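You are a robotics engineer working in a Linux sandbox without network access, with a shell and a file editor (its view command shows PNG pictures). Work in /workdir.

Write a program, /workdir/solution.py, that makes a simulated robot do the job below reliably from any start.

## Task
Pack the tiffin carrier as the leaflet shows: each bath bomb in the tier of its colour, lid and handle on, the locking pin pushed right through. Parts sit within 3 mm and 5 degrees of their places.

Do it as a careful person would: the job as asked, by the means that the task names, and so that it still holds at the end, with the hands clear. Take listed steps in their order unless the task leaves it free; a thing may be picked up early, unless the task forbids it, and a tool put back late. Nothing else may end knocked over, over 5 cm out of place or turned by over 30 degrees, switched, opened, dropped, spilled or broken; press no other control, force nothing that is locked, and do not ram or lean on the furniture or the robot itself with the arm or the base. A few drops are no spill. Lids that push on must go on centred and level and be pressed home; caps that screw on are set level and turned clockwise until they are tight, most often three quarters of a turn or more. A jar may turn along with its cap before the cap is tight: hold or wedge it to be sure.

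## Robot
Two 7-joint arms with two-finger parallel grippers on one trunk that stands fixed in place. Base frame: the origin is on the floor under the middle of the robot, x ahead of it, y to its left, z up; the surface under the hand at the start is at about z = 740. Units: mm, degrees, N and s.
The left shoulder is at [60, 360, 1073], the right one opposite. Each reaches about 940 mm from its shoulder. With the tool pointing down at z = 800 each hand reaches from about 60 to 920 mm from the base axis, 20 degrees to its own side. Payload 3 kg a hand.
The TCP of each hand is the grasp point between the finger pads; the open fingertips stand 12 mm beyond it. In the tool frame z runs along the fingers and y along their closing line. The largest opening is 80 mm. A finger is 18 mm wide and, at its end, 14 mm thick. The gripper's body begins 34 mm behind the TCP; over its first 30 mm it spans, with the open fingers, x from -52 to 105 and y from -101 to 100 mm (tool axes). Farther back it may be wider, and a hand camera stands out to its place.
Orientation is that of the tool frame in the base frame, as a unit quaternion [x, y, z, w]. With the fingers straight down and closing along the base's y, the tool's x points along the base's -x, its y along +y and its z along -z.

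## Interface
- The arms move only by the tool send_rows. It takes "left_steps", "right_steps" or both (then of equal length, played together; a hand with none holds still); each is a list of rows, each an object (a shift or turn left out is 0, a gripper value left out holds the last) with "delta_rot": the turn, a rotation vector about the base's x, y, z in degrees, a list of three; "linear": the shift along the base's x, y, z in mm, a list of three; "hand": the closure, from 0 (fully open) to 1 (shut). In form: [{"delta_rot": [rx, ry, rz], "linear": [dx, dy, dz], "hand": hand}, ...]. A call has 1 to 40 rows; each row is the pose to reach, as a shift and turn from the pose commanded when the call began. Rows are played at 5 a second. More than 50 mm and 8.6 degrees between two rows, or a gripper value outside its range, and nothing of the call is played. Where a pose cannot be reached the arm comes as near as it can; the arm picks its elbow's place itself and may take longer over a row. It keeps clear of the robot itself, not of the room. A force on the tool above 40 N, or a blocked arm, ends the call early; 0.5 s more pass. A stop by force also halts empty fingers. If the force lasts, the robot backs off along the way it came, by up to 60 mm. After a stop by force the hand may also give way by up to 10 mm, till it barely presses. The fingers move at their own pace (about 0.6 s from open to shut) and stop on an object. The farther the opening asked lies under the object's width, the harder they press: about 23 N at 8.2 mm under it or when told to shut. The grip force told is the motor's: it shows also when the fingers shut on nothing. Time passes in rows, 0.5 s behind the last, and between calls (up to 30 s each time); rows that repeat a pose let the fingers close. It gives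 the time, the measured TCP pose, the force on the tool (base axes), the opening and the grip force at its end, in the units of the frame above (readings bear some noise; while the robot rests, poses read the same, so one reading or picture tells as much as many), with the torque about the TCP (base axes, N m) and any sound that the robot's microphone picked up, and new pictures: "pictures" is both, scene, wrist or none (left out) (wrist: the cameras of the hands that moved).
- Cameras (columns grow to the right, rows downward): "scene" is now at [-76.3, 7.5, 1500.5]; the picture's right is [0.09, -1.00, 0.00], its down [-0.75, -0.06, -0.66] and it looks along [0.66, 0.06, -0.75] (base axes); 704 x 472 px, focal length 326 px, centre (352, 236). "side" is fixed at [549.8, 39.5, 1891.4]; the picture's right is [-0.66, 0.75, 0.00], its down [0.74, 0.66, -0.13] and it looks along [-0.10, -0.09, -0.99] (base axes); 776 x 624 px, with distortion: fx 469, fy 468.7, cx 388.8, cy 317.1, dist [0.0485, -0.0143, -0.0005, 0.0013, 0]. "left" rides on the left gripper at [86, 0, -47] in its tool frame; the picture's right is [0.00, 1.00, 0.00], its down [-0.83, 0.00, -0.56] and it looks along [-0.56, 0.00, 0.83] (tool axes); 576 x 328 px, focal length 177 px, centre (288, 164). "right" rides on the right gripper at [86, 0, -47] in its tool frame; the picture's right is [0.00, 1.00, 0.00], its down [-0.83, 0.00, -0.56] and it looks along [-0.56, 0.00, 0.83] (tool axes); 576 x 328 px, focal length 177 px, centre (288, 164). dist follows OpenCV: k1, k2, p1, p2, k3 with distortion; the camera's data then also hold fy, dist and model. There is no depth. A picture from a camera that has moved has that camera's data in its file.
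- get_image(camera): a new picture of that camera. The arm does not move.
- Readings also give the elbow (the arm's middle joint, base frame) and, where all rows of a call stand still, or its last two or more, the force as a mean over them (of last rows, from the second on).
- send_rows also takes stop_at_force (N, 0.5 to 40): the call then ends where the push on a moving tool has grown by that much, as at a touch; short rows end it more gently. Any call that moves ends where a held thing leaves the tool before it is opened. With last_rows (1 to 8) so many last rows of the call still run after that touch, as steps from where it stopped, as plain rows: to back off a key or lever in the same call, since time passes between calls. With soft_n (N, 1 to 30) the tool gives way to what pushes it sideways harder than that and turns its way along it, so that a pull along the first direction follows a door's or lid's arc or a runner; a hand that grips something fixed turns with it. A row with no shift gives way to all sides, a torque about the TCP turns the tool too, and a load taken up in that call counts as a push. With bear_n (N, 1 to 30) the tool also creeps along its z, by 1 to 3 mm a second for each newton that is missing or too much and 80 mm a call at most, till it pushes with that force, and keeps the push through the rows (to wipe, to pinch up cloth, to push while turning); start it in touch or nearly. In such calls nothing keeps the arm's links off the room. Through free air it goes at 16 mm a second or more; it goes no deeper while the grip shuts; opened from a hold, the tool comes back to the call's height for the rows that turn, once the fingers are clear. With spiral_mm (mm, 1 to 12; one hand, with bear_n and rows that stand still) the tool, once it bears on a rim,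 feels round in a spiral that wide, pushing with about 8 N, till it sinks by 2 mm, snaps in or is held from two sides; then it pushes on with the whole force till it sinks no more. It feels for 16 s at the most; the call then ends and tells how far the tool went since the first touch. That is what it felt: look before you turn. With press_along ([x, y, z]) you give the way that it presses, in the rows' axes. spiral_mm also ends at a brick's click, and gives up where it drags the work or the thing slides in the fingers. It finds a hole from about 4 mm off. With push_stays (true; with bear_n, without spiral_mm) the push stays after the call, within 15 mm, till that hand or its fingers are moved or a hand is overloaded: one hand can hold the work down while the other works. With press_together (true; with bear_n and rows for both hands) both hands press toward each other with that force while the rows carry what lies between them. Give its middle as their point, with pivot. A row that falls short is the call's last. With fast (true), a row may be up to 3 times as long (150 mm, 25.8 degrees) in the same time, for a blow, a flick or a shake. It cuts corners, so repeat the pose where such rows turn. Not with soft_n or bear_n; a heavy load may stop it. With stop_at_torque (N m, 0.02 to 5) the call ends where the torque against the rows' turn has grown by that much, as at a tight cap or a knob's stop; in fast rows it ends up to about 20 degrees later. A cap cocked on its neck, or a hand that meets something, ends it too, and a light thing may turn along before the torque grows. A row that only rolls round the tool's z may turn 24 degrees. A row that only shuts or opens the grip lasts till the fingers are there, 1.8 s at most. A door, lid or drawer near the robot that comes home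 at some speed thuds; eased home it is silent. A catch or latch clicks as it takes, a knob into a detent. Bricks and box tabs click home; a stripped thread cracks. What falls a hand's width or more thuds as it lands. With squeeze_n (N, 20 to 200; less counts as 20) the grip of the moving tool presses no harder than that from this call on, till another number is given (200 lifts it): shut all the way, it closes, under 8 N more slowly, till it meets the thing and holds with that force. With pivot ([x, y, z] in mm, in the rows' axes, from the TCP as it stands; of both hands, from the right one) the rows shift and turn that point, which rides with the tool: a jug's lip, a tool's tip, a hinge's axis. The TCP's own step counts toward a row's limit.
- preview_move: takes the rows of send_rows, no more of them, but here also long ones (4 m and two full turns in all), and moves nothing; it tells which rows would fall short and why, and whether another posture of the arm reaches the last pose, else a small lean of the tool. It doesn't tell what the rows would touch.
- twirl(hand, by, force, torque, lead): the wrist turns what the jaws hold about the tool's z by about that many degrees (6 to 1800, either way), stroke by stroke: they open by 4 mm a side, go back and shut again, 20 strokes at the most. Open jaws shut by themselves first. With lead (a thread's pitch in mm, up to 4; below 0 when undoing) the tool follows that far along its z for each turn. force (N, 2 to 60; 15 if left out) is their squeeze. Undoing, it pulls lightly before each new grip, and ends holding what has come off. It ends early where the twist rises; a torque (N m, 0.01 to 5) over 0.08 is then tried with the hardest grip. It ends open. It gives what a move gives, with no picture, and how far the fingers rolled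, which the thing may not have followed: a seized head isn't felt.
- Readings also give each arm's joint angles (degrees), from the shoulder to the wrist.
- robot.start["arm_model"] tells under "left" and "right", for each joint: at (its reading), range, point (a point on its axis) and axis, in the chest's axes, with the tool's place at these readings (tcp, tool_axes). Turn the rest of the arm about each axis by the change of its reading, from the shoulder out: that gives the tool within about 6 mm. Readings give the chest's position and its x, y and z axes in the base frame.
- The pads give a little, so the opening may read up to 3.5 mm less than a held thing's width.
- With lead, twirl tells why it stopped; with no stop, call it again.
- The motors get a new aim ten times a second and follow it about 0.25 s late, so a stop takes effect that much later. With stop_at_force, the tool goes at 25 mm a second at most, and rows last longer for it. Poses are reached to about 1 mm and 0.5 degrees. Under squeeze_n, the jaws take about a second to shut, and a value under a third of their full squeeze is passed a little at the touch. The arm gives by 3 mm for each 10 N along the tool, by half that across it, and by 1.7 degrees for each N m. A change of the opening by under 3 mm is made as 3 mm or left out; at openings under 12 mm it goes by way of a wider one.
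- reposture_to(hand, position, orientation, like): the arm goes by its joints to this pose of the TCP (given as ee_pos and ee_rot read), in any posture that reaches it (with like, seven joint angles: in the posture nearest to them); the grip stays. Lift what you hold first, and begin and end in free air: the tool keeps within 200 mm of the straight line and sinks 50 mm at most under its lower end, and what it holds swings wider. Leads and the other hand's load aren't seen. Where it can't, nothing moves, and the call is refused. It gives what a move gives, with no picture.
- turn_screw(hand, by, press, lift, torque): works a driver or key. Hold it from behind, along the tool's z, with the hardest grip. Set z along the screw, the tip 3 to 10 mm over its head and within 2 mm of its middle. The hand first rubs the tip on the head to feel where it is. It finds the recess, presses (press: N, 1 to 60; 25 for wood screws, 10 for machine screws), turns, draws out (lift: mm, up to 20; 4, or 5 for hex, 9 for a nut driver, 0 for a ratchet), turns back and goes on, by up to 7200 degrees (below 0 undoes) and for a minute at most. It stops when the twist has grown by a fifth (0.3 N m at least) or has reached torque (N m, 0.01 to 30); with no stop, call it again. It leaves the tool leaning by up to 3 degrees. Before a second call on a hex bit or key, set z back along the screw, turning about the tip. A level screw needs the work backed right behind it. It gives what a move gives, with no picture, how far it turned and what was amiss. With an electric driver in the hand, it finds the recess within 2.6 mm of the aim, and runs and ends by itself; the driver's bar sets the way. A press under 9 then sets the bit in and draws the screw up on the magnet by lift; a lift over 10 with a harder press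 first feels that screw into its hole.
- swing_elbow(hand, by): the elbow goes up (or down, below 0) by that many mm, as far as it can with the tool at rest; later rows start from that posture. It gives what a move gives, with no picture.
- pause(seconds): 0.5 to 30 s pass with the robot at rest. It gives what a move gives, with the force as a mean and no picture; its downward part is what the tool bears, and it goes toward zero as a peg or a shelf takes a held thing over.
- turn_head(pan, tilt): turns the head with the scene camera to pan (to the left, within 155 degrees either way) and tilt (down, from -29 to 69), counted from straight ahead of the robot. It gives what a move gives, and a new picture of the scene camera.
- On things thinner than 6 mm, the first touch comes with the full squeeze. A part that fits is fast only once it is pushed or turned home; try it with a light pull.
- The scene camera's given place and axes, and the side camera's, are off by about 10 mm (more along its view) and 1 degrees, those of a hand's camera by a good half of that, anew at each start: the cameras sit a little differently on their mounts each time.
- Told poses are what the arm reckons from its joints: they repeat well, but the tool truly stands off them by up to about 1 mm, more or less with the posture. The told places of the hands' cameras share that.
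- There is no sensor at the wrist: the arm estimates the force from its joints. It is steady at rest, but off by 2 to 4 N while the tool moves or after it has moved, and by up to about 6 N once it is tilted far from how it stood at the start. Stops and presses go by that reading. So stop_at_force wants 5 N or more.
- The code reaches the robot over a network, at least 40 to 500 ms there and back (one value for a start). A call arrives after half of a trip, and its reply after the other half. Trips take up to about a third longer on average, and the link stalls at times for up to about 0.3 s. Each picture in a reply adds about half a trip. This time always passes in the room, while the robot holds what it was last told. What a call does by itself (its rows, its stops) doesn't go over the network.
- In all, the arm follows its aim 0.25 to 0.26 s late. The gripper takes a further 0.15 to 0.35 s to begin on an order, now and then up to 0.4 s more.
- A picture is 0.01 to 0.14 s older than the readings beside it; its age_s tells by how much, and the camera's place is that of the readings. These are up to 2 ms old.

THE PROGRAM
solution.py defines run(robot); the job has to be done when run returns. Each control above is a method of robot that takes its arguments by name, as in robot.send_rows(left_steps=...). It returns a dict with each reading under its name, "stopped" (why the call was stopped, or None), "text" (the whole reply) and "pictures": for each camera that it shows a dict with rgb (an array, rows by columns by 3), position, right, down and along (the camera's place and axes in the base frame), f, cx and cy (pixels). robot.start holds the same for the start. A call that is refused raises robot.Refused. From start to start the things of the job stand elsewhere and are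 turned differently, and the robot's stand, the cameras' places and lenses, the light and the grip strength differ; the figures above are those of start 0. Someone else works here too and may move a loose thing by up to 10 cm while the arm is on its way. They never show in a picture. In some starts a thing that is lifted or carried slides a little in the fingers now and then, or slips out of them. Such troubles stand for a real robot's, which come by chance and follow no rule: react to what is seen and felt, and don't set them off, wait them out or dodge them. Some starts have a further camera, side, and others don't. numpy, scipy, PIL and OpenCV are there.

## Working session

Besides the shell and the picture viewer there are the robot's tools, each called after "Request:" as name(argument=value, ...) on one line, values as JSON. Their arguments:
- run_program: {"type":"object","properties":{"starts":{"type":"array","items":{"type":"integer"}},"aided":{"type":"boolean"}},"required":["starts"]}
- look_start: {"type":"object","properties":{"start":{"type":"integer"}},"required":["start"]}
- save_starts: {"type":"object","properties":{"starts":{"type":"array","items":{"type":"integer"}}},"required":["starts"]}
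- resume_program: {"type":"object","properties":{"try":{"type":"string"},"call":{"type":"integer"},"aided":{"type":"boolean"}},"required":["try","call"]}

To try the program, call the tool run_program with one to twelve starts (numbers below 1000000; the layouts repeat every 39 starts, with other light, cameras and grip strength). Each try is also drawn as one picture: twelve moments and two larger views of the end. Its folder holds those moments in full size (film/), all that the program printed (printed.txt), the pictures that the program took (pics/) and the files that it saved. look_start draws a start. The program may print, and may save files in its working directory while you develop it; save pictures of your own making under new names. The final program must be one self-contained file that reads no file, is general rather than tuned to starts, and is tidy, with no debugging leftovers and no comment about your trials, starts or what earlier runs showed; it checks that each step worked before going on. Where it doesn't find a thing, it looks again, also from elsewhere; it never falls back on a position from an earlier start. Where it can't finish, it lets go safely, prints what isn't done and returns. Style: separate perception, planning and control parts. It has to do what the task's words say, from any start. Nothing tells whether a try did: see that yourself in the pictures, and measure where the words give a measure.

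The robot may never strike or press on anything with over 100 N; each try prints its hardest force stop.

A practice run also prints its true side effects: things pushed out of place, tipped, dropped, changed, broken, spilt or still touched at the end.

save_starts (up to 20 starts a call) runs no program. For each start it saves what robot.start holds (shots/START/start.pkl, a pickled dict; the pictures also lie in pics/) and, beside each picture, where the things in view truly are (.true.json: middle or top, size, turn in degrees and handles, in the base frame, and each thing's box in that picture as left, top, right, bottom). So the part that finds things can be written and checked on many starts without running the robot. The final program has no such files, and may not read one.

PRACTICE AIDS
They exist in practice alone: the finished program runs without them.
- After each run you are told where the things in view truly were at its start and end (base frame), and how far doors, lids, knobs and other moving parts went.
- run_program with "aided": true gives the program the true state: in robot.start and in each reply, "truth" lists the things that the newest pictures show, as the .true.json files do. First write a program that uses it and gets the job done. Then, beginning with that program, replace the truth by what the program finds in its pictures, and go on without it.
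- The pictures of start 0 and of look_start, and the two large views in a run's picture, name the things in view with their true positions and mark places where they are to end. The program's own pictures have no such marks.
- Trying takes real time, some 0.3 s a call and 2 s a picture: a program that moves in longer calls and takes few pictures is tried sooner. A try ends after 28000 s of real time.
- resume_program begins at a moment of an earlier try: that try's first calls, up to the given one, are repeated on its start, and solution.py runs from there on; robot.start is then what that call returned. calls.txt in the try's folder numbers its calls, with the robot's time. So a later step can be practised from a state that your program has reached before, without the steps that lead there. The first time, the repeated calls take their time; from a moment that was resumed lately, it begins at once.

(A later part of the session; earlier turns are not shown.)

```bash
cd /workdir && cat src/e_planning.py
```

```text
Step = namedtuple("Step", "part target ways free tolerance press drop", defaults=(1.0, 0.0))
Step.__doc__ = """A part goes to its seat on a target (None: the table) along one of the ways, each a list of stops in the
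target's frame. At the first stops it is still free, and is aligned within the tolerance; from there it goes straight
on, guided by the target, and is pressed so many mm beyond the last stop, or let go there to drop so many mm."""
SEATED = (2.7, 3.5)  # mm and degrees
LIFT = 35  # how far a part is first raised
RISES = (0, 20, 45, 90, 150, 220, 300)  # by which a route may run higher than its ends
ELBOW_PLAY = 15  # the arm picks its elbow's place itself, so its wrist may stand that far from where it is planned


def ways_along(part, *paths):
    return [[stop @ twin for stop in path] for path in paths for twin in part.twins]


def leaflet_steps(scene):
    """The job's steps in their order."""
    def stacking(part, level):
        # A part enters between the uprights from the side, with its lugs over their tops, and then goes down.
        seat, entry = FRAME_RIM - TIER_FOOT + level * (TIER_RIM - TIER_FOOT), UPRIGHT_TOP - LUG_BOTTOM + 5
        sinking = [shift(z=height) for height in (entry, entry - 15, seat)]
        paths = [[shift(0, side * 70, entry + 25)] + sinking for side in (1, -1)]
        return Step(part, scene.frame, ways_along(part, *paths), 2, 1.5)

    steps = []
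    for level, (bomb, tier) in enumerate(zip(scene.bombs, scene.tiers)):
        # The fingers go as deep into the tier as they can, which leaves the bomb a few mm above the floor.
        drop = BOMB_GRIP - TIER_ROOM + 0.5
        lowering = [shift(z=height) for height in (TIER_RIM + 20, TIER_FLOOR + drop)]
        steps += [Step(bomb, tier, ways_along(bomb, lowering), 1, 1.2, 0, drop), stacking(tier, level)]
    capping = [shift(z=height) for height in (UPRIGHT_TOP + 15, UPRIGHT_TOP + 3, UPRIGHT_TOP - 8, HANDLE_SEAT)]
    depths = (-18, -3, 14, 45, 80, SHAFT)
    threading = [[end @ shift(depth - SHAFT - SOCKET_FACE, 0, UPRIGHT_HOLE) for depth in depths] for end in TWOFOLD]
    return steps + [stacking(scene.lid, len(scene.tiers)),
                    Step(scene.handle, scene.frame, ways_along(scene.handle, capping), 2, 1.0),
                    Step(scene.pin, scene.frame, ways_along(scene.pin, *threading), 1, 0.8)]


def offset(part, placed, wanted):
    """How far a part is from a pose, in mm at its farthest corner."""
    return norm(carry(placed, part.corners) - carry(wanted, part.corners), axis=1).max()


def seated(step):
    """Whether the step's part lies on its target, on its seat."""
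    if step.part.parent is not step.target:
        return False
    misses = np.array([difference(step.part.pose @ shift(z=step.drop), way[-1]) for way in step.ways])
    if len(step.part.twins) > 2:  # a turn about its own axis makes no odds
        axis = difference(step.part.twins[1], step.part.twins[0])[3:]
        misses[:, 3:] = np.cross(misses[:, 3:], unit(axis))
    return (norm(misses.reshape(-1, 2, 3), axis=2) < SEATED).all(1).any()


def parking(hand):
    return from_above((400, 430 if hand == "left" else -430, 1330))


def survey_poses(hand):
    side = 1 if hand == "left" else -1
    spots = ((400, 330, 0), (520, 400, -70), (620, 200, -170), (540, 80, -90), (440, 40, 10), (520, 130, 80))
    return [from_above((x, side * y, TABLE + 320), side * yaw) for x, y, yaw in spots]


def facing(point, yaw, tilt, distance):
    """The tool's pose from which its camera looks at a point, along that bearing."""
    tool = from_above((0, 0, 0), yaw, tilt)
    return pose(point - carry(tool @ CAMERA, Z * distance)) @ tool


def other(hand):
    return HANDS[hand == "left"]


def backed_off(tool, distance=55):
    return tool @ shift(z=-distance)


def label(tool):
    return (tool.round(2) + 0.0).tobytes()


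class Room:
    """A snapshot of all that one arm has to keep clear of."""

    def __init__(self, kinematics, points, other_arm):
        self.kinematics, self.points = kinematics, points
        centres, radii = other_arm
        self.other_centres, self.other_radii = centres.reshape(-1, 3), np.tile(radii, len(centres))
        self.tall_points = points[points[:, 2] > TABLE + 60][::3]
        self.postures, self.ratings = {}, {}

    def gap(self, solids, frames, enough=30.0, least=-np.inf):
        """The smallest distance to the table or a thing, up to enough. It ends early once that falls under least."""
        corners, result = np.vstack([solid.corners for solid in solids]), enough
        for frame in frames:
            outline = carry(frame, corners)
            result = min(result, outline[:, 2].min() - TABLE)
            near = ((self.points > outline.min(0) - enough) & (self.points < outline.max(0) + enough)).all(1)
            local = carry(inv(frame), self.points[near])
            for solid in solids:
                close = local[norm(local - solid.centre, axis=1) < solid.radius + result]
                result = solid.distance(close).min(initial=result)
            if result < least:
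                break
        return result

    def link_gap(self, joints):
        """The smallest distance of the links to the other arm and to tall things, and of the hand to its column."""
        centres, radii = self.kinematics.spheres(joints)
        to_other = norm(centres[:, 4:, None] - self.other_centres, axis=-1) - radii[4:, None] - self.other_radii
        to_column = norm(centres[:, 16:, None] - centres[:, None, :4], axis=-1) - radii[16:, None] - radii[:4]
        to_things = norm(centres[:, 9:16, None] - self.tall_points, axis=-1) - radii[9:16, None] - ELBOW_PLAY
        return min(to_other.min(), to_column.min(), to_things.min(initial=np.inf))

    def crowding(self, tool, joints, opening):
        """A cost for how little room the hand and the arm have at a pose; infinite if they touch anything."""
        key = label(tool), opening
        if key not in self.ratings:
            gaps = np.array([self.gap(fingers(opening), [tool]), self.gap(PALM, [tool]) - 3, self.link_gap(joints) - 5])
            self.ratings[key] = np.inf if gaps.min() <= 0 else np.clip(1 - gaps / (8, 20, 30), 0, 1) ** 2 @ (3, 5, 3)
        return self.ratings[key]

    def best(self, options):
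        """Rates options of (handicap, tool poses, openings). Gives the cheapest one's index and its cost."""
        labels = [[label(tool) for tool in tools] for _, tools, _ in options]
        unsolved = {key: tool for keys, option in zip(labels, options) for key, tool in zip(keys, option[1])
                    if key not in self.postures}
        if unsolved:
            self.postures.update(zip(unsolved, np.column_stack(self.kinematics.solve(list(unsolved.values())))))
        postures = [np.array([self.postures[key] for key in keys]) for keys in labels]
        floors = [option[0] + rows[:, 7].max() + rows[:, 7].mean() + np.ptp(rows[:, 6]) / 180
                  for option, rows in zip(options, postures)]
        choice, cost = None, np.inf
        for index in np.argsort(floors):
            if floors[index] >= cost:
                break
            worst = 0.0
            for tool, joints, opening in zip(options[index][1], postures[index][:, :7], options[index][2]):
                worst = max(worst, self.crowding(tool, joints, opening))
                if floors[index] + worst >= cost:
                    break
            else:
                choice, cost = index, floors[index] + worst
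        return choice, cost

    def reachable(self, poses):
        joints, strain = self.kinematics.solve(poses)
        return np.isfinite(strain).all() and np.abs(np.diff(joints, axis=0)).max(initial=0) < 40 and self.link_gap(joints) > 0

    def route(self, start, end, solids, courses):
        """Legs that lead straight up, across and straight down, at the least cost in effort and closeness to things.

        A course is an effort, the two rises and the points on the way across. Gives None if all are barred."""
        lowest = min(0.0, self.gap(solids, [start]) - 1, self.gap(solids, [end]) - 1)

        @lru_cache(None)
        def vertical(at_end, rise):
            foot = end if at_end else start
            poses = leg(foot, shift(z=rise) @ foot)
            return not rise or (self.gap(solids, poses, 1, lowest) >= lowest and self.reachable(poses))

        best, cost = None, np.inf
        for (effort, up, down, via), winding in itertools.product(sorted(courses), (0, 1)):
            effort += 50 * winding
            if effort < cost and vertical(False, up) and vertical(True, down):
                top_start, top_end = shift(z=up) @ start, shift(z=down) @ end
                across = leg(top_start, top_end, 25 if via else 35, winding, via)
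                least = max(5, 30 - 5.8 * (cost - effort) ** (1 / 6))
                gap = self.gap(solids, [top_end, top_start] + across, 30, least)
                if gap > least and self.reachable([top_start] + across):
                    best = [leg(start, top_start)] * bool(up) + [across] + [leg(top_end, end)] * bool(down)
                    cost = effort + ((30 - gap) / 5.8) ** 6
        return best


class Planner:
    """Chooses viewpoints and routes from the robot's readings and the scene as it is believed to be."""

    def __init__(self, rig, scene):
        self.rig, self.scene = rig, scene
        chest = pose(rig.reading["chest position"], np.transpose(rig.reading["chest axes"]))
        self.kinematics = {hand: Kinematics(rig.arm_model[hand], chest) for hand in HANDS}

    def posture(self, hand, tool):
        return self.kinematics[hand].solve([tool])[0][0]

    def obstacles(self, without):
        """Points on all things but those that the given thing or hand carries."""
        clouds = [carry(thing.placed(self.rig.tools), thing.cloud) for thing in self.scene.known() if without not in thing.lineage]
        return np.vstack([np.zeros((0, 3))] + clouds)

    def room(self, hand, without=None, parked=True):
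        """What the hand has to keep clear of, with the other arm parked or where it is."""
        mate = other(hand)
        joints = self.posture(mate, parking(mate)) if parked else self.rig.joints(mate)
        return Room(self.kinematics[hand], self.obstacles(without or hand), self.kinematics[mate].spheres(joints))

    def route(self, hand, end):
        """The legs that take the hand to a pose. A load is carried low, and so rather round the frame than over it."""
        start, solids, load = self.rig.tools[hand], hand_solids(self.rig.openings[hand]), self.scene.held()
        courses, floor = [(up, down, ()) for up, down in itertools.product(RISES, repeat=2)], np.inf
        if load and load.parent == hand:
            solids = solids + [Solid("load", carry(load.pose, load.corners))]
            floor = TABLE + start[2, 3] - carry(start @ load.pose, load.corners)[:, 2].min()
            ring = [(self.scene.frame.pose @ spin(Z, yaw) @ shift(radius))[:2, 3]
                    for yaw in range(0, 360, 30) for radius in (170, 260)]
            courses += [(up, down, ((*spot, start[2, 3] + up),))
                        for up, down, spot in itertools.product(RISES[:3], RISES[:3], ring)]

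        def effort(up, down, via):
            corners = np.array([start[:3, 3], start[:3, 3] + Z * up, *via, end[:3, 3] + Z * down, end[:3, 3]])
            falls = (np.maximum(corners[:, 2] - floor, 0) / 100) ** 2
            return norm(np.diff(corners, axis=0), axis=1) @ (0.3 + (falls[1:] + falls[:-1]) / 2) + up / 10 + down / 10

        return self.room(hand, parked=False).route(start, end, solids, [(effort(*course), *course) for course in courses])

    def goal(self, step, stop):
        """Where the part is at a stop, in the base frame."""
        return stop if step.target is None else step.target.placed(self.rig.tools) @ stop

    def way_out(self, step):
        """The shift that draws the part straight back from its target, to some way behind its last free stop."""
        placed = step.part.placed(self.rig.tools)
        way = min(step.ways, key=lambda way: offset(step.part, placed, self.goal(step, way[-1])))
        free, seat = (self.goal(step, way[index])[:3, 3] for index in (step.free - 1, -1))
        return unit(free - seat) * max(0, (free - placed[:3, 3]) @ unit(free - seat) + 11)

    def taking(self, step, failed):
        """What to take next for the step, with which hand and how. If the step's target stands badly, it is that."""
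        for part in (step.part, step.target):
            handling = Handling(self, step, part)
            for aim in handling.aims() if part.grasps else ():
                choice = handling.grasp_for(aim, failed)
                if choice:
                    return part, *choice
        return None

    def putting(self, step, grasp):
        """Where to put the part in hand for the step, or with no step just anywhere, and along which way."""
        handling = Handling(self, step, self.scene.held())
        for aim in handling.aims() if step else handling.lay_bys():
            way = handling.way_for(aim, grasp)
            if way:
                return aim, way
        return None

    def viewpoints(self, hands, point, yaws, tilts, distances):
        """Yields hands and poses that look at a point along about these bearings. Earlier values are preferred."""
        for hand in hands:
            room = self.room(hand)
            for yaw in yaws:
                choices = itertools.product(*map(enumerate, ((0, 30, -30, 60, -60), tilts, distances)))
                options = [(i / 2 + j + 1.5 * k, [facing(point, yaw + turn, tilt, distance)], [80])
                           for (i, turn), (j, tilt), (k, distance) in choices]
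                index = room.best(options)[0]
                if index is not None:
                    yield hand, options[index][1][0]

    def close_ups(self, hand):
        """Yields poses for pictures from close by: of two plain parts, each from two sides."""
        scene, handy = self.scene, (500, 200 if hand == "left" else -200, TABLE)
        points = [carry(part.pose, Z * 20) for part in (*scene.tiers, scene.lid, scene.bombs[0]) if part.known]
        for point in sorted(points, key=lambda point: norm(point - handy))[:2]:
            yield from self.viewpoints([hand], point, (-70, 70), (0, 15), (125, 150, 200))

    def side_views(self, hand, placed):
        """Yields poses from which to look at a part's long sides, slantwise from above."""
        yaws = [bearing(placed[:, 0]) + turn for turn in (70, -70, 140, -140)]
        yield from itertools.islice(self.viewpoints([hand], placed[:3, 3], yaws, (10, 25, 0), (170, 210, 260)), 3)

    def watch_post(self, step, way):
        """A pose from which the other hand sees the held part across the plane of the pads; None if there is none."""
        part, hand = step.part, step.part.parent
        first, last = (self.goal(step, stop) for stop in (way[0], way[-1]))
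        centres, radii = self.kinematics[hand].spheres(self.rig.joints(hand))
        swept = np.vstack([centres + share * (last - first)[:3, 3] for share in (0, 0.5, 1)])
        room, options = Room(self.kinematics[other(hand)], self.obstacles(part), (swept, radii)), []
        for yaw, tilt, distance in itertools.product(range(0, 360, 20), (0, 15, 30), (170, 220, 280)):
            tool = facing(carry(first, X * 90), yaw, tilt, distance)
            across = abs((tool @ CAMERA)[:3, 2] @ self.rig.tools[hand][:3, 1])
            if across > 0.35:
                options.append((distance / across / 40, [tool], [round(self.rig.openings[other(hand)])]))
        index = room.best(options)[0]
        return None if index is None else options[index][1][0]

    def lookouts(self, point):
        """Yields hands and poses from which to seek a thing: around the point if there is one, then over all the table.

        While a hand holds something, only that hand looks."""
        load = self.scene.held()
        hands = [load.parent] if load else HANDS if point is None or point[1] > 0 else HANDS[::-1]
        if point is not None:
            yield from self.viewpoints(hands, point, (0, 100, -100), (0,), (240, 300, 380))
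        for hand in hands:
            for tool in survey_poses(hand):
                yield hand, tool


class Handling:
    """Weighs how a part can be taken and put down for a step: on its seat, or first on a lay-by on the table."""

    def __init__(self, planner, step, part):
        self.planner, self.step, self.part = planner, step, part
        self.rooms = {hand: planner.room(hand, part) for hand in HANDS}

    def placing(self, aim, way, grip, grasp):
        """The tool's poses and openings that take the part, held so, along a way and let go of it."""
        tools = [self.planner.goal(aim, stop) @ grip for stop in way]
        widths = [round(grasp.width)] * len(tools) + [round(grasp.width + grasp.release)] * 2
        return tools + [tools[-1], backed_off(tools[-1])], widths

    def grasp_for(self, aim, failed=()):
        """The hand and the grasp with which the part is best taken for the aim; None if there is none."""
        placed, options, grasps = self.part.placed(self.planner.rig.tools), [], []
        for grasp in self.part.tight_grasps if self.part.parent else self.part.grasps:
            tool = placed @ grasp.tool
            if tool[2, 2] < -0.4 and min(carry(tool, solid.corners)[:, 2].min() for solid in hand_solids(grasp.opening)) > TABLE:
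                taking = [tool, backed_off(tool), shift(z=LIFT) @ tool]
                handicap = grasp.cost + 5 * sum(tried is grasp for tried in failed)
                for way in aim.ways:
                    tools, openings = self.placing(aim, way, grasp.tool, grasp)
                    options.append((handicap, taking + tools, [round(grasp.opening)] * 3 + openings))
                    grasps.append(grasp)
        choices = {hand: room.best(options) for hand, room in self.rooms.items()}
        hand = min(HANDS, key=lambda hand: choices[hand][1])
        return None if choices[hand][0] is None else (hand, grasps[choices[hand][0]])

    def way_for(self, aim, grasp):
        """The best way for the part as it now sits in the hand; None if there is none."""
        hand, options = self.part.parent, []
        for way in aim.ways:
            tools, openings = self.placing(aim, way, inv(self.part.pose), grasp)
            turn = norm(difference(tools[0], self.planner.rig.tools[hand])[3:])
            options.append((turn / 180, tools, [max(0, opening - 5) for opening in openings]))
        index = self.rooms[hand].best(options)[0]
        return None if index is None else aim.ways[index]

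    def lay_bys(self):
        """Yields aims that set the part down on free spots of the table, those between the two arms first."""
        part, spots = self.part, np.mgrid[340:700:20, -300:301:20].reshape(2, -1).T
        middle = (part.corners.min(0) + part.corners.max(0)) / 2
        room = KDTree(self.planner.obstacles(part)[::5, :2]).query(spots)[0] - norm(part.corners - middle, axis=1).max()
        costs = np.where(room > 20, norm((spots - (480, 0)) / (2, 1), axis=1) - 3 * np.minimum(room, 70), np.inf)
        yaws = range(0, 1 if part.twins is ROUND else 180 if part.twins is TWOFOLD else 360, 45)
        drops = (0, 10) if part is self.planner.scene.pin else (0,)  # the fingers may reach below the pin
        for _ in range(8):
            if np.isinf(costs.min()):
                return
            spot = spots[costs.argmin()]
            costs[norm(spots - spot, axis=1) < 70] = np.inf
            for drop, stance, yaw in itertools.product(drops, part.stances, yaws):
                turned = spin(Z, yaw) @ stance
                placed = shift(*(spot - carry(turned, middle)[:2]), TABLE + drop) @ turned
                yield Step(part, None, ways_along(part, [shift(z=LIFT) @ placed, placed]), 1, 3, 0, drop)

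    def serves(self, lay_by):
        """Whether the step could be done with the part, which may be the step's target, on that lay-by."""
        step, part, before = self.step, self.part, (self.part.parent, self.part.pose)
        part.parent, part.pose = None, shift(z=-lay_by.drop) @ lay_by.ways[0][-1]
        handling = self if part is step.part else Handling(self.planner, step, step.part)
        choice = handling.grasp_for(step)
        part.parent, part.pose = before
        return choice is not None

    def aims(self):
        if self.part is self.step.part:
            yield self.step
        yield from filter(self.serves, self.lay_bys())
```

```bash
cd /workdir && cat src/f_control.py src/d_kinematics.py
```

```text
# ======================================================================================
# Control
# ======================================================================================

class Trouble(Exception):
    """A step didn't go as planned."""


class Rig:
    """The robot's arms, grippers and hand cameras."""

    def __init__(self, robot):
        self.robot, self.reading, self.arm_model = robot, robot.start, robot.start["arm_model"]
        self.aims = self.tools  # the commanded poses, from which rows are counted
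        self.eyes = {hand: Eye() for hand in HANDS}

    @property
    def tools(self):
        return {hand: pose(self.reading[f"{hand}_ee_pos"], Rotation.from_quat(self.reading[f"{hand}_ee_rot"]).as_matrix())
                for hand in HANDS}

    @property
    def openings(self):
        return {hand: self.reading[f"{hand}_grip_width"] for hand in HANDS}

    def joints(self, hand):
        return np.array(self.reading[f"{hand}_joint angles"])

    def miss(self, hand, target):
        """How far the tool is from a pose, in mm and in degrees."""
        return norm(difference(target, self.tools[hand]).reshape(2, 3), axis=1)

    def holds(self, hand, width):
        """Whether the fingers press on something of about that width."""
        return self.reading[f"{hand}_grasp_force"] > 3 and abs(self.openings[hand] - width) < max(2.5, 0.4 * width)

    def send(self, hand, rows, **options):
        try:
            self.reading = self.robot.send_rows(**{f"{hand}_steps": rows}, **options)
        except self.robot.Refused as refusal:
            raise Trouble(f"a move was refused: {refusal}") from refusal
        if self.reading["stopped"]:
            self.aims[hand] = self.tools[hand]

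    def view(self, hand):
        picture = self.robot.get_image(camera=hand)["pictures"][hand]
        return View(picture, self.eyes[hand], hand, self.tools, self.openings)

    def follow(self, hand, poses, **options):
        """Plays the poses. Gives False if the move was stopped or fell short."""
        poses = leg(self.aims[hand], poses[0]) + poses[1:]
        for first in range(0, len(poses), 20):
            chunk = poses[first:first + 20]
            steps = [difference(target, self.aims[hand]) for target in chunk + chunk[-1:]]
            rows = [{"linear": step[:3].tolist(), "delta_rot": step[3:].tolist()} for step in steps]
            self.send(hand, rows, **options)
            if self.reading["stopped"] or (self.miss(hand, chunk[-1]) > (8, 3)).any():
                self.aims[hand] = self.tools[hand]
                return False
            self.aims[hand] = chunk[-1]
        return True

    def slide(self, hand, target, guard=None):
        """Goes straight to a pose; with a guard slowly, and no farther than to a touch of that force."""
        options = {} if guard is None else {"stop_at_force": guard}
        step = 20 if guard is None else max(5, self.miss(hand, target)[0] / 19)
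        return self.follow(hand, leg(self.aims[hand], target, step), **options)

    def trim(self, hand, target, tolerance=(0.8, 0.5)):
        """In free air, takes out what is left between the tool and a pose close by."""
        for _ in range(3):
            if (self.miss(hand, target) <= tolerance).all():
                break
            self.aims[hand] = self.tools[hand]
            self.slide(hand, target)

    def travel(self, hand, legs):
        for poses in legs:
            if not self.follow(hand, poses):
                raise Trouble(f"the {hand} arm didn't get there: {self.reading['stopped'] or 'it fell short'}")
        self.trim(hand, legs[-1][-1])

    def grip(self, hand, opening):
        """Drives the fingers to an opening, or against what is between them. Gives the opening reached."""
        self.send(hand, [{"hand": 1 - opening / 80}] * 7)
        return self.openings[hand]

    def release(self, hand, widening):
        """Opens the fingers by so much. If they stall, they are shut and opened anew."""
        width = self.openings[hand]
        for extra in (0, 0, 0.5, 1, 4):
            if self.grip(hand, width + widening + extra) > width + 0.65 * widening:
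                return
            self.grip(hand, 0)
        raise Trouble(f"the {hand} hand doesn't open")

    def reposture(self, hand, joints):
        """Brings the arm into the posture nearest to these joint angles, and the tool back to where it is."""
        tool = self.tools[hand]
        try:
            self.reading = self.robot.reposture_to(hand=hand, position=tool[:3, 3].tolist(), like=joints.tolist(),
                                                   orientation=Rotation.from_matrix(tool[:3, :3]).as_quat().tolist())
        except self.robot.Refused:
            return
        self.aims[hand] = self.tools[hand]


# ======================================================================================
# Planning
# ======================================================================================

class Kinematics:
    """One arm's geometry. Of the postures that reach a pose it takes the one with the least twist in the arm."""

    TWISTS = np.array([0, 0, 2, 0, 1, 0]) * 1e-3

    def __init__(self, model, chest):
        self.readings, self.ranges = np.array(model["at"]), np.array(model["range"])
        self.points, self.axes = carry(chest, model["point"]), unit(model["axis"]) @ chest[:3, :3].T
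        self.tool = chest @ pose(model["tcp"], Rotation.from_matrix(np.transpose(model["tool_axes"])).as_matrix())
        # Short of the stops, of a stretched elbow and of a flipped wrist. Close to its shoulder the arm gains
        # a little beyond the elbow's stop by swinging the elbow out.
        self.usable = np.clip(self.ranges + ((0, 0), (0, 0), (0, 0), (0, 5), (0, 0), (10, 0), (10, -10)),
                              np.array([-130, -80, -70, 38, -100, -90, -360])[:, None],
                              np.array([130, 85, 70, 180, 100, 150, 360])[:, None])

    def forward(self, joints):
        """For each row of joint angles: the tool's pose, and each joint's place and axis."""
        turn, offset = np.tile(np.eye(3), (len(joints), 1, 1)), np.zeros((len(joints), 3))
        points, axes = [], []
        for point, axis, change in zip(self.points, self.axes, (joints - self.readings).T):
            points.append(turn @ point + offset)
            axes.append(turn @ axis)
            turn = turn @ Rotation.from_rotvec(np.outer(change, axis), degrees=True).as_matrix()
            offset = points[-1] - turn @ point
        frames = np.tile(np.eye(4), (len(joints), 1, 1))
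        frames[:, :3, :3], frames[:, :3, 3] = turn, offset
        return frames @ self.tool, np.stack(points, 1), np.stack(axes, 1)

    def solve(self, targets):
        """The joint angles for each tool pose, and the strain: 0 at ease, rising near a limit, infinite beyond."""
        targets = np.array(targets)
        joints = np.tile([0.0, 15, 0, 105, 0, 60, 0], (len(targets), 1))
        joints[:, 0] = bearing((targets[:, :3, 3] - self.points[0]).T) * self.axes[0, 2]
        for _ in range(20):
            tools, points, axes = self.forward(joints)
            error = np.hstack([targets[:, :3, 3] - tools[:, :3, 3], 200 * (targets[:, :3, 2] - tools[:, :3, 2])])
            slopes = np.radians(np.dstack([np.cross(axes, tools[:, None, :3, 3] - points),
                                           200 * np.cross(axes, tools[:, None, :3, 2])]))[:, :6]
            stiffness = slopes @ slopes.transpose(0, 2, 1) + np.diag(self.TWISTS + 1e-3)
            step = np.linalg.solve(stiffness, slopes @ error[..., None] - (self.TWISTS * joints[:, :6])[..., None])[..., 0]
            joints[:, :6] += step / np.maximum(1, np.abs(step).max(1, keepdims=True) / 20)
        have, want = tools[:, :3, 0], targets[:, :3, 0]
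        roll = np.degrees(np.arctan2((np.cross(have, want) * axes[:, 6]).sum(1), (have * want).sum(1)))
        joints[:, 6] = wrap(roll - self.ranges[6].mean()) + self.ranges[6].mean()
        margins = np.minimum(joints - self.usable[:, 0], self.usable[:, 1] - joints)
        strain = np.clip(1 - margins / (30, 25, 40, 22, 50, 20, 35), 0, 1) ** 2 @ (4, 4, 4, 12, 4, 4, 4)
        return joints, np.where((norm(error, axis=1) < 1) & (margins > 0).all(1), strain, np.inf)

    def spheres(self, joints):
        """Balls around the column (3), the upper arm (4), the forearm and wrist (9) and the hand, as centres and radii."""
        tools, points, axes = self.forward(np.atleast_2d(joints))
        shoulder, elbow, wrist = points[:, 0], points[:, 3], points[:, 4]
        centres = [shoulder - Z * drop for drop in (280, 190, 100)]
        centres += [shoulder + (elbow - shoulder) * t for t in (0, 0.33, 0.66, 1)]
        # Toward the wrist the forearm swings out to the robot's middle.
        forearm = [(0.2, 0, 72), (0.4, 25, 68), (0.6, 70, 50), (0.8, 82, 48), (1, 80, 54), (1, 25, 58), (1, -25, 56)]
        inward = axes[:, 5] * -np.sign(self.points[0, 1])
        centres += [elbow + (wrist - elbow) * t + inward * side for t, side, _ in forearm]
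        centres += [(wrist + tools[:, :3] @ (0, 0, -220, 1)) / 2 + inward * side for side in (20, -20)]
        hand = [(0, 0, -255, 55), (0, 0, -195, 55), (0, 0, -130, 55), (0, -65, -130, 42), (0, 0, -65, 55),
                (0, 72, -65, 46), (0, -72, -65, 46), (88, 0, -66, 30), (0, 28, -10, 34), (0, -28, -10, 34)]
        centres += [tools[:, :3] @ (*ball[:3], 1) for ball in hand]
        return np.stack(centres, 1), np.array([85] * 7 + [ball[2] for ball in forearm] + [58] * 2 + [ball[3] for ball in hand])


def leg(start, end, step=35.0, winding=0, via=()):
    """Poses along the straight way, or by way of some points. With winding it turns the long way round the vertical."""
    *_, z, w = Rotation.from_matrix(end[:3, :3] @ start[:3, :3].T).as_quat()
    yaw = wrap(np.degrees(2 * np.arctan2(z, w)))
    yaw -= 360 * winding * np.sign(yaw)
    lean, corners = difference(spin(Z, -yaw) @ end, start)[3:], np.array([start[:3, 3], *via, end[:3, 3]])
    marks = np.cumsum(np.r_[0, norm(np.diff(corners, axis=0), axis=1)])
    count = int(max(marks[-1] / step, (abs(yaw) + norm(lean)) / 8)) + 1
    t = np.arange(1, count + 1) / count
    turns = Rotation.from_rotvec(np.outer(t, Z * yaw), degrees=True) * Rotation.from_rotvec(np.outer(t, lean), degrees=True)
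    positions = np.column_stack([np.interp(t * marks[-1], marks, axis) for axis in corners.T])
    return [pose(position, turn @ start[:3, :3]) for position, turn in zip(positions, turns.as_matrix())]
```

```bash
cd /workdir && cat src/g_job.py
```

```text
# ======================================================================================
# The job
# ======================================================================================

GUARD = 8.0  # the force at which a move near other things ends
MOVED = 12.0  # a thing that is this far from where it was expected calls for a new plan
TIGHT = 4.0  # the same for a part in or on another
CAUGHT = 4.5  # a guided part that stays this far behind the hand has caught on something
DELIVERIES = 4  # after so many with one grasp, a part is laid down and taken anew
ATTEMPTS = 20  # for each step


class Packer:
    """Works through the steps, and decides each move from what was last seen and felt."""

    def __init__(self, robot):
        self.rig, self.scene = Rig(robot), Scene()
        self.planner, self.steps = Planner(self.rig, self.scene), leaflet_steps(self.scene)
        self.grasp = None  # by which the part in hand was taken
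        self.failed_grasps = []
        self.deliveries = 0  # begun with that grasp
        self.attempts = Counter()
        self.astray = {}  # things that aren't where they were, each with the point around which to seek it

    # ---- Moving about

    def go(self, hand, tool):
        """Takes the hand to a pose. Gives False if there is no free way."""
        legs = self.planner.route(hand, tool)
        if legs:
            try:
                self.rig.travel(hand, legs)
            finally:
                self.check_hold()
        return bool(legs)

    def parked(self, hand):
        return self.rig.miss(hand, parking(hand))[0] < 10

    def park(self, hand):
        if not self.parked(hand) and self.go(hand, parking(hand)):
            posture = self.planner.posture(hand, parking(hand))
            if not self.scene.held() and np.abs(posture - self.rig.joints(hand)).max() > 35:
                self.rig.reposture(hand, posture)

    def visit(self, hand, tool):
        """Like go, with the other arm out of the way, and if need be by way of the hand's parking place."""
        self.park(other(hand))
        if self.go(hand, tool):
            return True
        self.park(hand)
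        return self.go(hand, tool)

    def placed(self, thing):
        return thing.placed(self.rig.tools)

    # ---- Looking

    def pictures(self, lookouts):
        """Yields a picture from each lookout that can be reached."""
        for hand, tool in lookouts:
            if self.visit(hand, tool):
                yield self.rig.view(hand)

    def survey(self):
        """Looks over the table with both hands, finds all things and learns how the cameras sit."""
        scene = self.scene
        for hand in HANDS:
            self.park(hand)
        views = list(self.pictures(self.planner.lookouts(None)))
        plain = [part for part in (*scene.tiers, *scene.bombs, scene.lid) if scene.find(views, part, least=0.15)]
        scene.fit(views, plain, (6, 4, 2.5, 2), calibrate=True)
        for thing in scene.things:
            if not scene.find(views, thing) and thing in scene.parts:
                self.astray[thing] = self.placed(thing)[:3, 3] if thing.known else None
        for hand in reversed(HANDS):
            views += self.pictures(self.planner.close_ups(hand))
        scene.fit(views, [part for part in scene.parts if part not in self.astray], (4, 2.5, 1.5), calibrate=True)

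    def seek(self, thing):
        """Looks for a thing from one place after another, till two pictures agree on it or one shows it in a tier."""
        scene, around, views = self.scene, self.astray[thing], []
        for view in self.pictures(self.planner.lookouts(around)):
            views.append(view)
            if (any(scene.find_in_tier(view, thing, tier) for tier in scene.empty_tiers(view) if thing in scene.bombs)
                    or len(views) > 1 and scene.find(views[-6:], thing, around if len(views) < 5 else None)):
                del self.astray[thing]
                return
        raise Trouble(f"the {thing} is nowhere to be seen")

    def lose(self, thing, why="isn't where it was"):
        """Notes that a thing has to be sought on the table."""
        last = self.placed(thing)
        self.astray[thing] = np.r_[last[:2, 3], TABLE]
        if thing.parent is not None:
            thing.parent, thing.pose = None, pose(self.astray[thing]) @ spin(Z, bearing(last[:, 0])) @ thing.stances[0]
        raise Trouble(f"the {thing} {why}")

    def check_hold(self):
        load = self.scene.held()
        if load and not self.rig.holds(load.parent, self.grasp.width):
            self.lose(load, "has left the fingers")

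    def measure(self, views, thing, drag=0):
        """Measures a thing. If it isn't where it was, it is sought close by."""
        scene, lowest = self.scene, thing.lineage[-2]
        share, length = scene.track(views, thing, drag)
        if share >= SEEN or (length < LEAST_OUTLINE and thing.parent is not None):
            return
        if thing.parent in HANDS:
            if not scene.find_in_hand(views, thing) and share < FAINT:
                raise Trouble(f"the {thing} can't be made out in the hand")
        elif not scene.find(views[-1:], lowest, self.placed(lowest)[:3, 3], least=max(SEEN, share + 0.1)) and share < FAINT:
            self.lose(lowest)

    def check_neighbours(self, view):
        """Finds or notes the parts on the table that the picture doesn't show where they were."""
        for part in self.scene.parts:
            if part.known and part.parent is None and part not in self.astray:
                share, length = self.scene.support([view], part, 3)
                if length > 40 and share < SEEN / 2:
                    self.astray[part] = self.placed(part)[:3, 3]

    def check_bomb(self, view, thing):
        """If the thing is a filled tier on the table, makes sure that the bath bomb is still inside."""
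        for bomb in self.scene.bombs:
            if bomb.parent is thing and thing.parent is None and not self.scene.find_in_tier(view, bomb, thing):
                self.lose(bomb, "isn't in its tier")

    # ---- Taking

    def approach(self, step, part, hand, grasp):
        """Brings the open fingers around a part, and corrects their way by sight."""
        rig, expected, views = self.rig, self.placed(part), []
        standoff = backed_off(expected @ grasp.tool)
        rig.grip(hand, grasp.opening)
        if not self.visit(hand, standoff):
            self.failed_grasps.append(grasp)
            raise Trouble(f"there is no free way to the {part}")
        for distance in (30, HUG_DEPTH if grasp.hug else 0):
            views.append(rig.view(hand))
            self.measure(views, part.parent or part)
            if len(views) == 1:
                self.check_neighbours(views[0])
                self.check_bomb(views[0], part.parent or part)
            if offset(part, self.placed(part), expected) > (TIGHT if part.parent else MOVED) or self.due() is not step:
                raise Trouble(f"the {part} has moved")
            if not rig.slide(hand, backed_off(self.placed(part) @ grasp.tool, distance), GUARD):
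                self.failed_grasps.append(grasp)
                rig.slide(hand, standoff)
                raise Trouble(f"the hand met something on its way to the {part}")
        if grasp.hug:
            rig.slide(hand, rig.aims[hand] @ shift(y=grasp.hug), GUARD)
            rig.slide(hand, rig.aims[hand] @ shift(z=HUG_DEPTH), GUARD)

    def pick(self, step):
        rig, choice = self.rig, self.planner.taking(step, self.failed_grasps)
        if choice is None:
            self.lose(step.part.lineage[-2], "can't be taken as it seems to lie")
        part, hand, grasp = choice
        self.approach(step, part, hand, grasp)
        rig.grip(hand, 0)
        if not rig.holds(hand, grasp.width):
            self.failed_grasps.append(grasp)
            rig.grip(hand, grasp.opening)
            rig.slide(hand, backed_off(rig.aims[hand]))
            raise Trouble(f"the fingers missed the {part}")
        on_target = part.parent is self.scene.frame
        shortfall = (inv(rig.tools[hand]) @ self.placed(part) @ grasp.tool)[2, 3]
        self.grasp, self.deliveries, part.parent = grasp, 0, hand
        part.pose = part.gripped = shift(z=shortfall) @ inv(grasp.tool)
        if on_target:
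            self.withdraw(step)
        else:
            rig.slide(hand, shift(z=LIFT) @ rig.aims[hand])
        self.check_hold()
        self.measure([rig.view(hand)], part)

    # ---- Placing

    def compare(self, step, drag=0):
        """Measures the held part and its target in the hand's picture, and in the other hand's if that is watching."""
        self.check_hold()
        part, hand = step.part, step.part.parent
        views = [self.rig.view(camera) for camera in (other(hand), hand) if not self.parked(camera)]
        if step.target:
            self.measure(views, step.target, drag)
        if step.target not in self.scene.tiers:  # a bath bomb has no outline against its own tier
            self.measure(views, part)
        if step.target and len(views) > 1:
            self.scene.fit(views, [step.target, part], (2.5, 1.5))
            part.gripped = part.pose

    def align(self, step, stop):
        """Brings the part, which is still free, to a stop of its way."""
        part, hand, rig = step.part, step.part.parent, self.rig
        for leeway in (1, 1, 1.2, 1.5, 2, 2):
            self.compare(step)
            goal = self.planner.goal(step, stop)
            miss = offset(part, self.placed(part), goal)
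            if miss < step.tolerance * leeway:
                return
            rig.aims[hand] = rig.tools[hand]
            if miss > MOVED or not rig.slide(hand, goal @ inv(part.pose), GUARD):
                break
        raise Trouble(f"the {part} isn't over its place")

    def insert(self, step, way):
        """Takes the held part along its way, till it is on its seat or has slipped from the fingers toward it."""
        part, hand, rig, goal = step.part, step.part.parent, self.rig, partial(self.planner.goal, step)
        self.align(step, way[0])
        for stop in way[1:step.free]:
            rig.slide(hand, goal(stop) @ inv(part.pose), GUARD)
            self.align(step, stop)
        start, tool = goal(way[step.free - 1])[:3, 3], rig.aims[hand]
        strokes = [goal(stop)[:3, 3] - start for stop in way[step.free:]]
        forward = unit(strokes[-1])
        strokes[-1] += step.press * forward
        for stop, stroke, before in zip(way[step.free:], strokes, [0] + strokes):
            rig.slide(hand, pose(stroke) @ tool, GUARD)
            if not rig.holds(hand, self.grasp.width):
                return
            self.compare(step, (stroke - before) * (1, 1, 0))
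            if (goal(stop) - self.placed(part))[:3, 3] @ forward > CAUGHT:
                raise Trouble(f"the {part} is caught")

    def withdraw(self, step):
        """Draws the held part straight back out of its target."""
        hand = step.part.parent
        self.rig.slide(hand, pose(self.planner.way_out(step)) @ self.rig.aims[hand], 2 * GUARD)

    def let_go(self, step, seat):
        part, hand, rig = step.part, step.part.parent, self.rig
        rig.release(hand, self.grasp.release)
        tool = rig.aims[hand]
        if step.target in self.scene.tiers:  # there is so little room that the bomb or the tier may come along
            rig.slide(hand, backed_off(tool, 11))
            if rig.grip(hand, 40) > 44:
                rig.grip(hand, 0)
                raise Trouble(f"the {part} stayed in the fingers")
        part.parent, part.pose = step.target, seat
        rig.slide(hand, backed_off(tool))

    def inspect(self, step, hand):
        """Looks whether a part that was let go sits on its seat; in doubt also from other sides."""
        part, scene, seat, views = step.part, self.scene, step.part.pose, []
        lookouts = self.planner.side_views(hand, self.placed(part))
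        for view in itertools.chain([self.rig.view(hand)], self.pictures(lookouts)):
            views.append(view)
            part.pose = seat
            self.measure(views, step.target)
            seen = scene.find_in_tier(view, part, step.target) if part in scene.bombs else scene.track(views, part)[0] >= FAINT
            if seen and seated(step):
                part.pose = part.pose if part in scene.bombs else seat
                return
        if not seen:
            self.lose(part)

    def deliver(self, step):
        """Takes the held part to its seat, or else to a lay-by on the table; with no step, to any lay-by."""
        part, choice = self.scene.held(), self.planner.putting(step, self.grasp)
        aim, way = choice or self.planner.putting(None, self.grasp) or (None, None)
        hand = part.parent
        if not (way and self.visit(hand, self.planner.goal(aim, way[0]) @ inv(part.pose))):
            raise Trouble(f"there is no way to put the {part} down")
        if part is self.scene.pin and aim.target and (post := self.planner.watch_post(aim, way)) is not None:
            self.go(other(hand), post)
        try:
            self.insert(aim, way)
        except Trouble:
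            if self.scene.held():
                self.withdraw(aim)
            raise
        self.let_go(aim, shift(z=-aim.drop) @ way[-1])
        if aim.target:
            self.inspect(aim, hand)
        else:
            self.measure([self.rig.view(hand)], part)

    # ---- The whole

    def settled(self, step):
        """Whether to leave a step be. A bath bomb that won't come to its tier's middle is left inside as it is."""
        part, target = step[:2]
        return seated(step) or (part in self.scene.bombs and part.parent is target
                                and (target.parent is not None or self.attempts[part] > ATTEMPTS / 2))

    def due(self):
        return next((step for step in self.steps if not self.settled(step)), None)

    def advance(self, step):
        load = self.scene.held()
        sought = [thing for thing in self.astray if not load or thing is step.target]
        if sought:
            self.seek(sought[0])
        elif load:
            self.deliveries += 1
            self.deliver(step if load in (step.part, step.target) and self.deliveries <= DELIVERIES else None)
        else:
            self.pick(step)

    def work(self):
        self.survey()
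        while (step := self.due()) and self.attempts[step.part] < ATTEMPTS:
            try:
                self.advance(step)
            except Trouble as trouble:
                print(f"Trying anew: {trouble}.")
            self.attempts[step.part] += 1

    def finish(self):
        """Sets down what is still held, and takes both hands clear."""
        for _ in range(3):
            with suppress(Trouble):
                if self.scene.held():
                    self.deliver(None)
                for hand in HANDS:
                    self.park(hand)


def run(robot):
    packer = Packer(robot)
    try:
        packer.work()
    except Trouble as trouble:
        print(f"Giving up: {trouble}.")
    packer.finish()
    for step in itertools.filterfalse(seated, packer.steps):
        print(f"Not done: the {step.part} isn't in its place.")
```

```bash
cd /workdir && cat dev/lg.sh dev/tail.py dev/t_off.py && ls runs/030_start37 && grep -n -E "Trying|Giving|Not done|TRUEMOVE" runs/030_start*/printed.txt | cut -c1-200
```

```text
#!/bin/bash
# lg.sh run from to : compact log
awk -v a=$2 -v b=$3 '{n=$1; gsub(/[][]/,"",n); if (n+0>=a && n+0<=b) print}' runs/$1/log.txt | sed -E 's/  +/ /g; s/bath //g; s/\[ /[/g; s/ \]/]/g; s/ [0-9.]+s / /; s/@None//g; s/ tilt 0.0//g; s/-0\. /0 /g; s/0\. /0 /g' | grep -v "${4:-slide True}" | cut -c1-${5:-190}


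# ---------------- development instrumentation ----------------
import time as _time, traceback as _tb, pickle as _pk, base64 as _b64, functools as _ft
np.set_printoptions(suppress=True, linewidth=200, precision=1)
_LOG = open("log.txt", "w"); _N = {"calls": 0, "pics": 0}; _P = []; _VIEWS = []
def _log(*a): _print(f"[{_N['calls']}]", *a, file=_LOG, flush=True)
class _Count:
    def __init__(s, r): s._r = r; s.start = r.start; s.Refused = r.Refused
    def __getattr__(s, n):
        f = getattr(s._r, n)
        def g(**k):
            _N["calls"] += 1; out = f(**k)
            if n == "get_image": _N["pics"] += 1
            if out.get("stopped"): _log("  STOPPED", n, out["stopped"][:90])
            if out.get("truth"): _N["truth"] = out["truth"]
            m = [l for l in out.get("text", "").splitlines() if "sound" in l.lower() or "heard" in l.lower()]
            if m: _log("  SOUND", m)
            return out
        return g
def _wrap(cls, name, before=None, after=None):
    f = getattr(cls, name)
    @_ft.wraps(f)
    def g(self, *a, **k):
        if before: before(self, *a, **k)
        t = _time.process_time(); r = f(self, *a, **k)
        if after: after(self, r, _time.process_time() - t, *a, **k)
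        return r
    setattr(cls, name, g)
def _rel(t):
    p = _P[0]
    if t.parent in HANDS: return f"{t}@{t.parent} slip {difference(t.pose @ p.grasp.tool, np.eye(4))}"
    return f"{t}@{t.parent} {t.pose[:3,3]} yaw {bearing(t.pose[:,0]):.1f} tilt {angle_between(t.pose[:3,2],Z):.1f}"
def _state(p):
    return dict(things={t.name: (str(t.parent), t.pose) for t in p.scene.things}, eyes={h: (e.correction, e.table_hues) for h, e in p.rig.eyes.items()},
                grasp=p.grasp and tuple(p.grasp), model=p.rig.arm_model, calls=_N["calls"], chest=(p.rig.reading["chest position"], p.rig.reading["chest axes"]))
def _save(p): _pk.dump(_state(p), open(f"state{_N['calls']}.pkl", "wb"))
def _restore(p, st):
    by = {t.name: t for t in p.scene.things}; by.update({"None": None, "left": "left", "right": "right"})
    for n, (par, po) in st["things"].items(): by[n].parent, by[n].pose, by[n].gripped = by[par], po, po
    for h, (c, hu) in st["eyes"].items(): p.rig.eyes[h].correction, p.rig.eyes[h].table_hues = c, hu
    p.grasp = st["grasp"] and Grasp(*st["grasp"]); _N["calls"] = st["calls"]
def _truths():
    t = _N.get("truth") or []
    if isinstance(t, dict): t = t.get("things", list(t.values()))
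    return {x["name"].replace("tiffin ", ""): x for x in t}
def _err(t):
    x = _truths().get(t.name)
    if not x or not t.known: return ""
    P = _P[0].placed(t); c = carry(P, (t.corners.min(0) + t.corners.max(0)) / 2)
    return f" ERR {c - x['centre']}" + ("" if t.twins is ROUND else f" {wrap(bearing(P[:, 0]) - x['yaw'], 180):.1f}") + (f" T{x['tilt']}" if x["tilt"] else "")
_LAST = {}
def _view_after(s, v, t, hand):
    v.index = _N["pics"]; _VIEWS.append(dict(index=v.index, hand=hand, tools=dict(v.tools), openings=v.openings, calls=_N["calls"], before=_state(_P[0]), truth=_truths()))
    by = {x.name: x for x in _P[0].scene.things}
    for n, x in _truths().items():
        th = by.get(n); now = np.array([*x["centre"], x["yaw"], x["tilt"]])
        if th is None or th.holder is not None or th.parent is not None: _LAST.pop(n, None); continue
        if n in _LAST and (norm(now[:3] - _LAST[n][:3]) > 4 or abs(wrap(now[3] - _LAST[n][3])) > 4):
            _log("  TRUEMOVE", n, _LAST[n], "->", now, "tool", v.tools[hand][:3, 3]); _N.setdefault("moves", []).append(f"{_N['calls']}:{n}:{norm(now[:3] - _LAST[n][:3]):.0f}")
        _LAST[n] = now
def _measure_after(s, r, t, views, x, drag=0):
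    _log("    pic", [v.index for v in views], f"{_rel(x)} sup %.2f/%d" % s.scene.support(views, x) + _err(x))
    for v in views: _VIEWS[v.index - 1]["after"] = _state(s)
def _slide_after(s, r, t, hand, target, guard=None):
    if guard: _log("    slide", r, "miss", difference(target, s.tools[hand]), "F", np.array(s.reading[hand + "_contact_force"]))
def _note(s, r, t, views, x, *a, **k): _VIEWS[(views[-1] if isinstance(views, list) else views).index - 1]["after"] = _state(_P[0])
_wrap(Rig, "view", after=_view_after)
_wrap(Rig, "slide", after=_slide_after)
_wrap(Rig, "grip", after=lambda s, r, t, h, o: _log("    grip", h, round(o, 1), "->", r, s.reading[h + "_grasp_force"]))
_wrap(Rig, "reposture", after=lambda s, r, t, h, j: _log("    reposture", h, s.joints(h)))
_wrap(Packer, "measure", after=_measure_after)
_wrap(Packer, "go", after=lambda s, r, t, h, tool: _log("  go" if r else "  NOROUTE", h, tool[:3, 3].round(), f"{t:.1f}s", s.rig.miss(h, tool), s.rig.joints(h).round().astype(int), "dq", np.abs(s.rig.joints(h) - s.planner.posture(h, tool)).max().round()))
_wrap(Packer, "advance", before=lambda s, st: (_save(s), _pk.dump(_VIEWS, open("views.pkl", "wb")), _log("ADVANCE", st.part, st.part.parent, list(s.astray))), after=lambda s, r, t, st: _log(f"  cpu {t:.0f}s", *([seated(st), _err(st.part)] if st.part.parent is st.target else [])))
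_wrap(Packer, "align", before=lambda s, st, stop, *a: _log("  align", stop[:3, 3]), after=lambda s, r, t, st, stop, *a: _log("    left", difference(s.planner.goal(st, stop), s.placed(st.part))))
_wrap(Packer, "compare", after=lambda s, r, t, st, drag=0: st.target and (np.ndim(drag) or st.part is s.scene.pin) and _log("    at", (inv(s.placed(st.target)) @ s.placed(st.part))[:3, 3], *([_rel(st.part), _err(st.part), _err(st.target)] if st.part is s.scene.pin else [])))
_wrap(Packer, "lose", before=lambda s, t, *a: _log("  LOSE", t, _truths().get(t.name)))
_wrap(Scene, "find_in_hand", after=lambda s, r, t, v, p: _log("    FIND_IN_HAND", p, r))
_wrap(Scene, "find", after=lambda s, r, t, v, x, *a, **k: _N.get("surveyed") and _log("    FIND", [w.index for w in v], x, r, _err(x)))
_wrap(Scene, "find_in_tier", after=lambda s, r, t, v, x, tier: (_note(s, r, t, v, x), _log("    in_tier", v.index, tier, r, x.pose[:2, 3], _err(x))))
_wrap(Scene, "track", after=lambda s, r, t, v, x, *a: isinstance(x.parent, Thing) and (_note(s, r, t, v, x), _log("    track", [w.index for w in v], _rel(x), "sup %.2f/%d" % s.support(v, x), _err(x))))
_wrap(Packer, "survey", after=lambda s, r, t: (_N.update(surveyed=1), _log(f"survey {t:.0f}s", *[difference(e.correction, np.eye(4)) for e in s.rig.eyes.values()], *["\n   " + _rel(x) for x in s.scene.known()])))
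_init = Trouble.__init__
def _ti(s, *a): _init(s, *a); _log("  TROUBLE", *a); _N.setdefault("troubles", []).append(f"{_N['calls']}:{a[0].replace('the ','').replace('bath ','')[:44]}")
Trouble.__init__ = _ti
import builtins; _print = builtins.print
def print(*a): _log("  PRINT", *a) if not str(a[0]).startswith("Trying") else None
def run(robot):
    st = _pk.loads(_b64.b64decode(RESUME)) if RESUME else None
    r = _Count(robot)
    if st: r.start = dict(robot.start, arm_model=st["model"])
    if st and "left_ee_pos" not in r.start: r.start.update(robot.pause(seconds=0.5))
    p = Packer(r); _P.append(p)
    if st: _restore(p, st); p.survey = lambda: None; _N["surveyed"] = 1
    try:
        try: (experiment if "experiment" in globals() else Packer.work)(p)
        except Trouble: pass
        p.finish()
    except Exception: _log(_tb.format_exc()); _print("EXC", _tb.format_exc().splitlines()[-1][:150])
    _pk.dump(_VIEWS, open("views.pkl", "wb")); _save(p)
    _print("calls", _N["calls"], "pics", _N["pics"], "undone", [s.part for s in p.steps if not seated(s)][:3], "troubles", _N.get("troubles", [])[:8], "moves", _N.get("moves", [])[:5])
_wrap(Planner, "route", after=lambda s, r, t, h, e: r and _log("    route", h, s.rig.tools[h][:3, 3].round(), *[l[-1][:3, 3].round() for l in r], [len(l) for l in r], f"{t:.0f}s"))
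import pickle,sys,numpy as np
for run in sys.argv[1:]:
    RR=pickle.load(open(f'runs/{run}/views.pkl','rb'))
    for c in ('green','yellow','pink','blue'):
        out=[];last=None
        for R in RR:
            t=R['truth']; b=t.get(c+' bath bomb'); ti=t.get(c+' tier')
            if not(b and ti): continue
            d=np.array(b['centre'])-ti['centre']
            if np.linalg.norm(d)>20: continue
            y=np.radians(ti['yaw']); l=(round(d[0]*np.cos(y)+d[1]*np.sin(y)),round(-d[0]*np.sin(y)+d[1]*np.cos(y)))
            par=R['before']['things'][c+' tier'][0][:1]
            if last is None or par!=last[0] or np.hypot(l[0]-last[1][0],l[1]-last[1][1])>1.5: out.append(f"{R['calls']}{par}{l[0]},{l[1]}"); last=(par,l)
        print(run[4:],c,*out)
calls.txt
film
film.png
log.txt
pics
printed.txt
solution.py
state106.pkl
state114.pkl
state125.pkl
state134.pkl
state140.pkl
state150.pkl
state177.pkl
state189.pkl
state198.pkl
state206.pkl
state241.pkl
state254.pkl
state267.pkl
state280.pkl
state291.pkl
state306.pkl
state320.pkl
state335.pkl
state359.pkl
state367.pkl
state372.pkl
state383.pkl
state395.pkl
state407.pkl
state418.pkl
state431.pkl
state433.pkl
state438.pkl
state442.pkl
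state453.pkl
state467.pkl
state480.pkl
state493.pkl
state508.pkl
state528.pkl
state540.pkl
state549.pkl
state563.pkl
state59.pkl
state597.pkl
state71.pkl
state82.pkl
state96.pkl
views.pkl
```

```bash
cd /workdir && python dev/t_off.py 027_start1 027_start2 027_start4 027_start5 027_start6 027_start7 2>&1 | cut -c1-260 | head -60
```

```text
start1 green 81N0,-1 95l0,-1 109f0,0
start1 yellow 126N0,-1 144r0,-2 161f-1,-2
start1 pink 183N0,0 201r0,-1 215f0,0
start1 blue 232N-1,-1 252r-1,1 269f-1,1
start2 green 100N1,-1 118l1,-1 131f0,-1
start2 yellow 158N1,1 173r0,2 188f0,2
start2 pink 207N2,0 225l2,3 241f1,2
start2 blue 263N1,1 279r0,0 292f1,1
start4 green 78N0,0 92l0,0 110f0,-1
start4 yellow 131N0,0 152r0,-1 167f-1,0
start4 pink 213N-1,-1 227l-1,-1 246f0,-1
start4 blue 326N1,1 343l1,1 355f0,1
start5 green 77N0,0 91l0,-1 105f0,-1
start5 yellow 127N0,1 141l0,1 159f0,1
start5 pink 178N1,0 193l0,0 208f1,0
start5 blue 229N-1,0 246l0,0 261f0,-1
start6 green 74N1,0 94l1,0 109f1,1 261f1,-1
start6 yellow 126N0,0 142l-1,1 147l1,1 149l-1,1 158f0,1
start6 pink 234N1,0 248l1,0 261l1,-2 264f1,-1 339f-1,-1 382f1,-1
start6 blue 281N1,1 298l0,0 313f0,0
start7 green 93N1,1 107l1,0 124f2,0
start7 yellow 147N1,1 165r-1,1 179f-1,0
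start7 pink 200N0,-1 214l0,1
start7 blue 276N-1,3 353N-2,1
```

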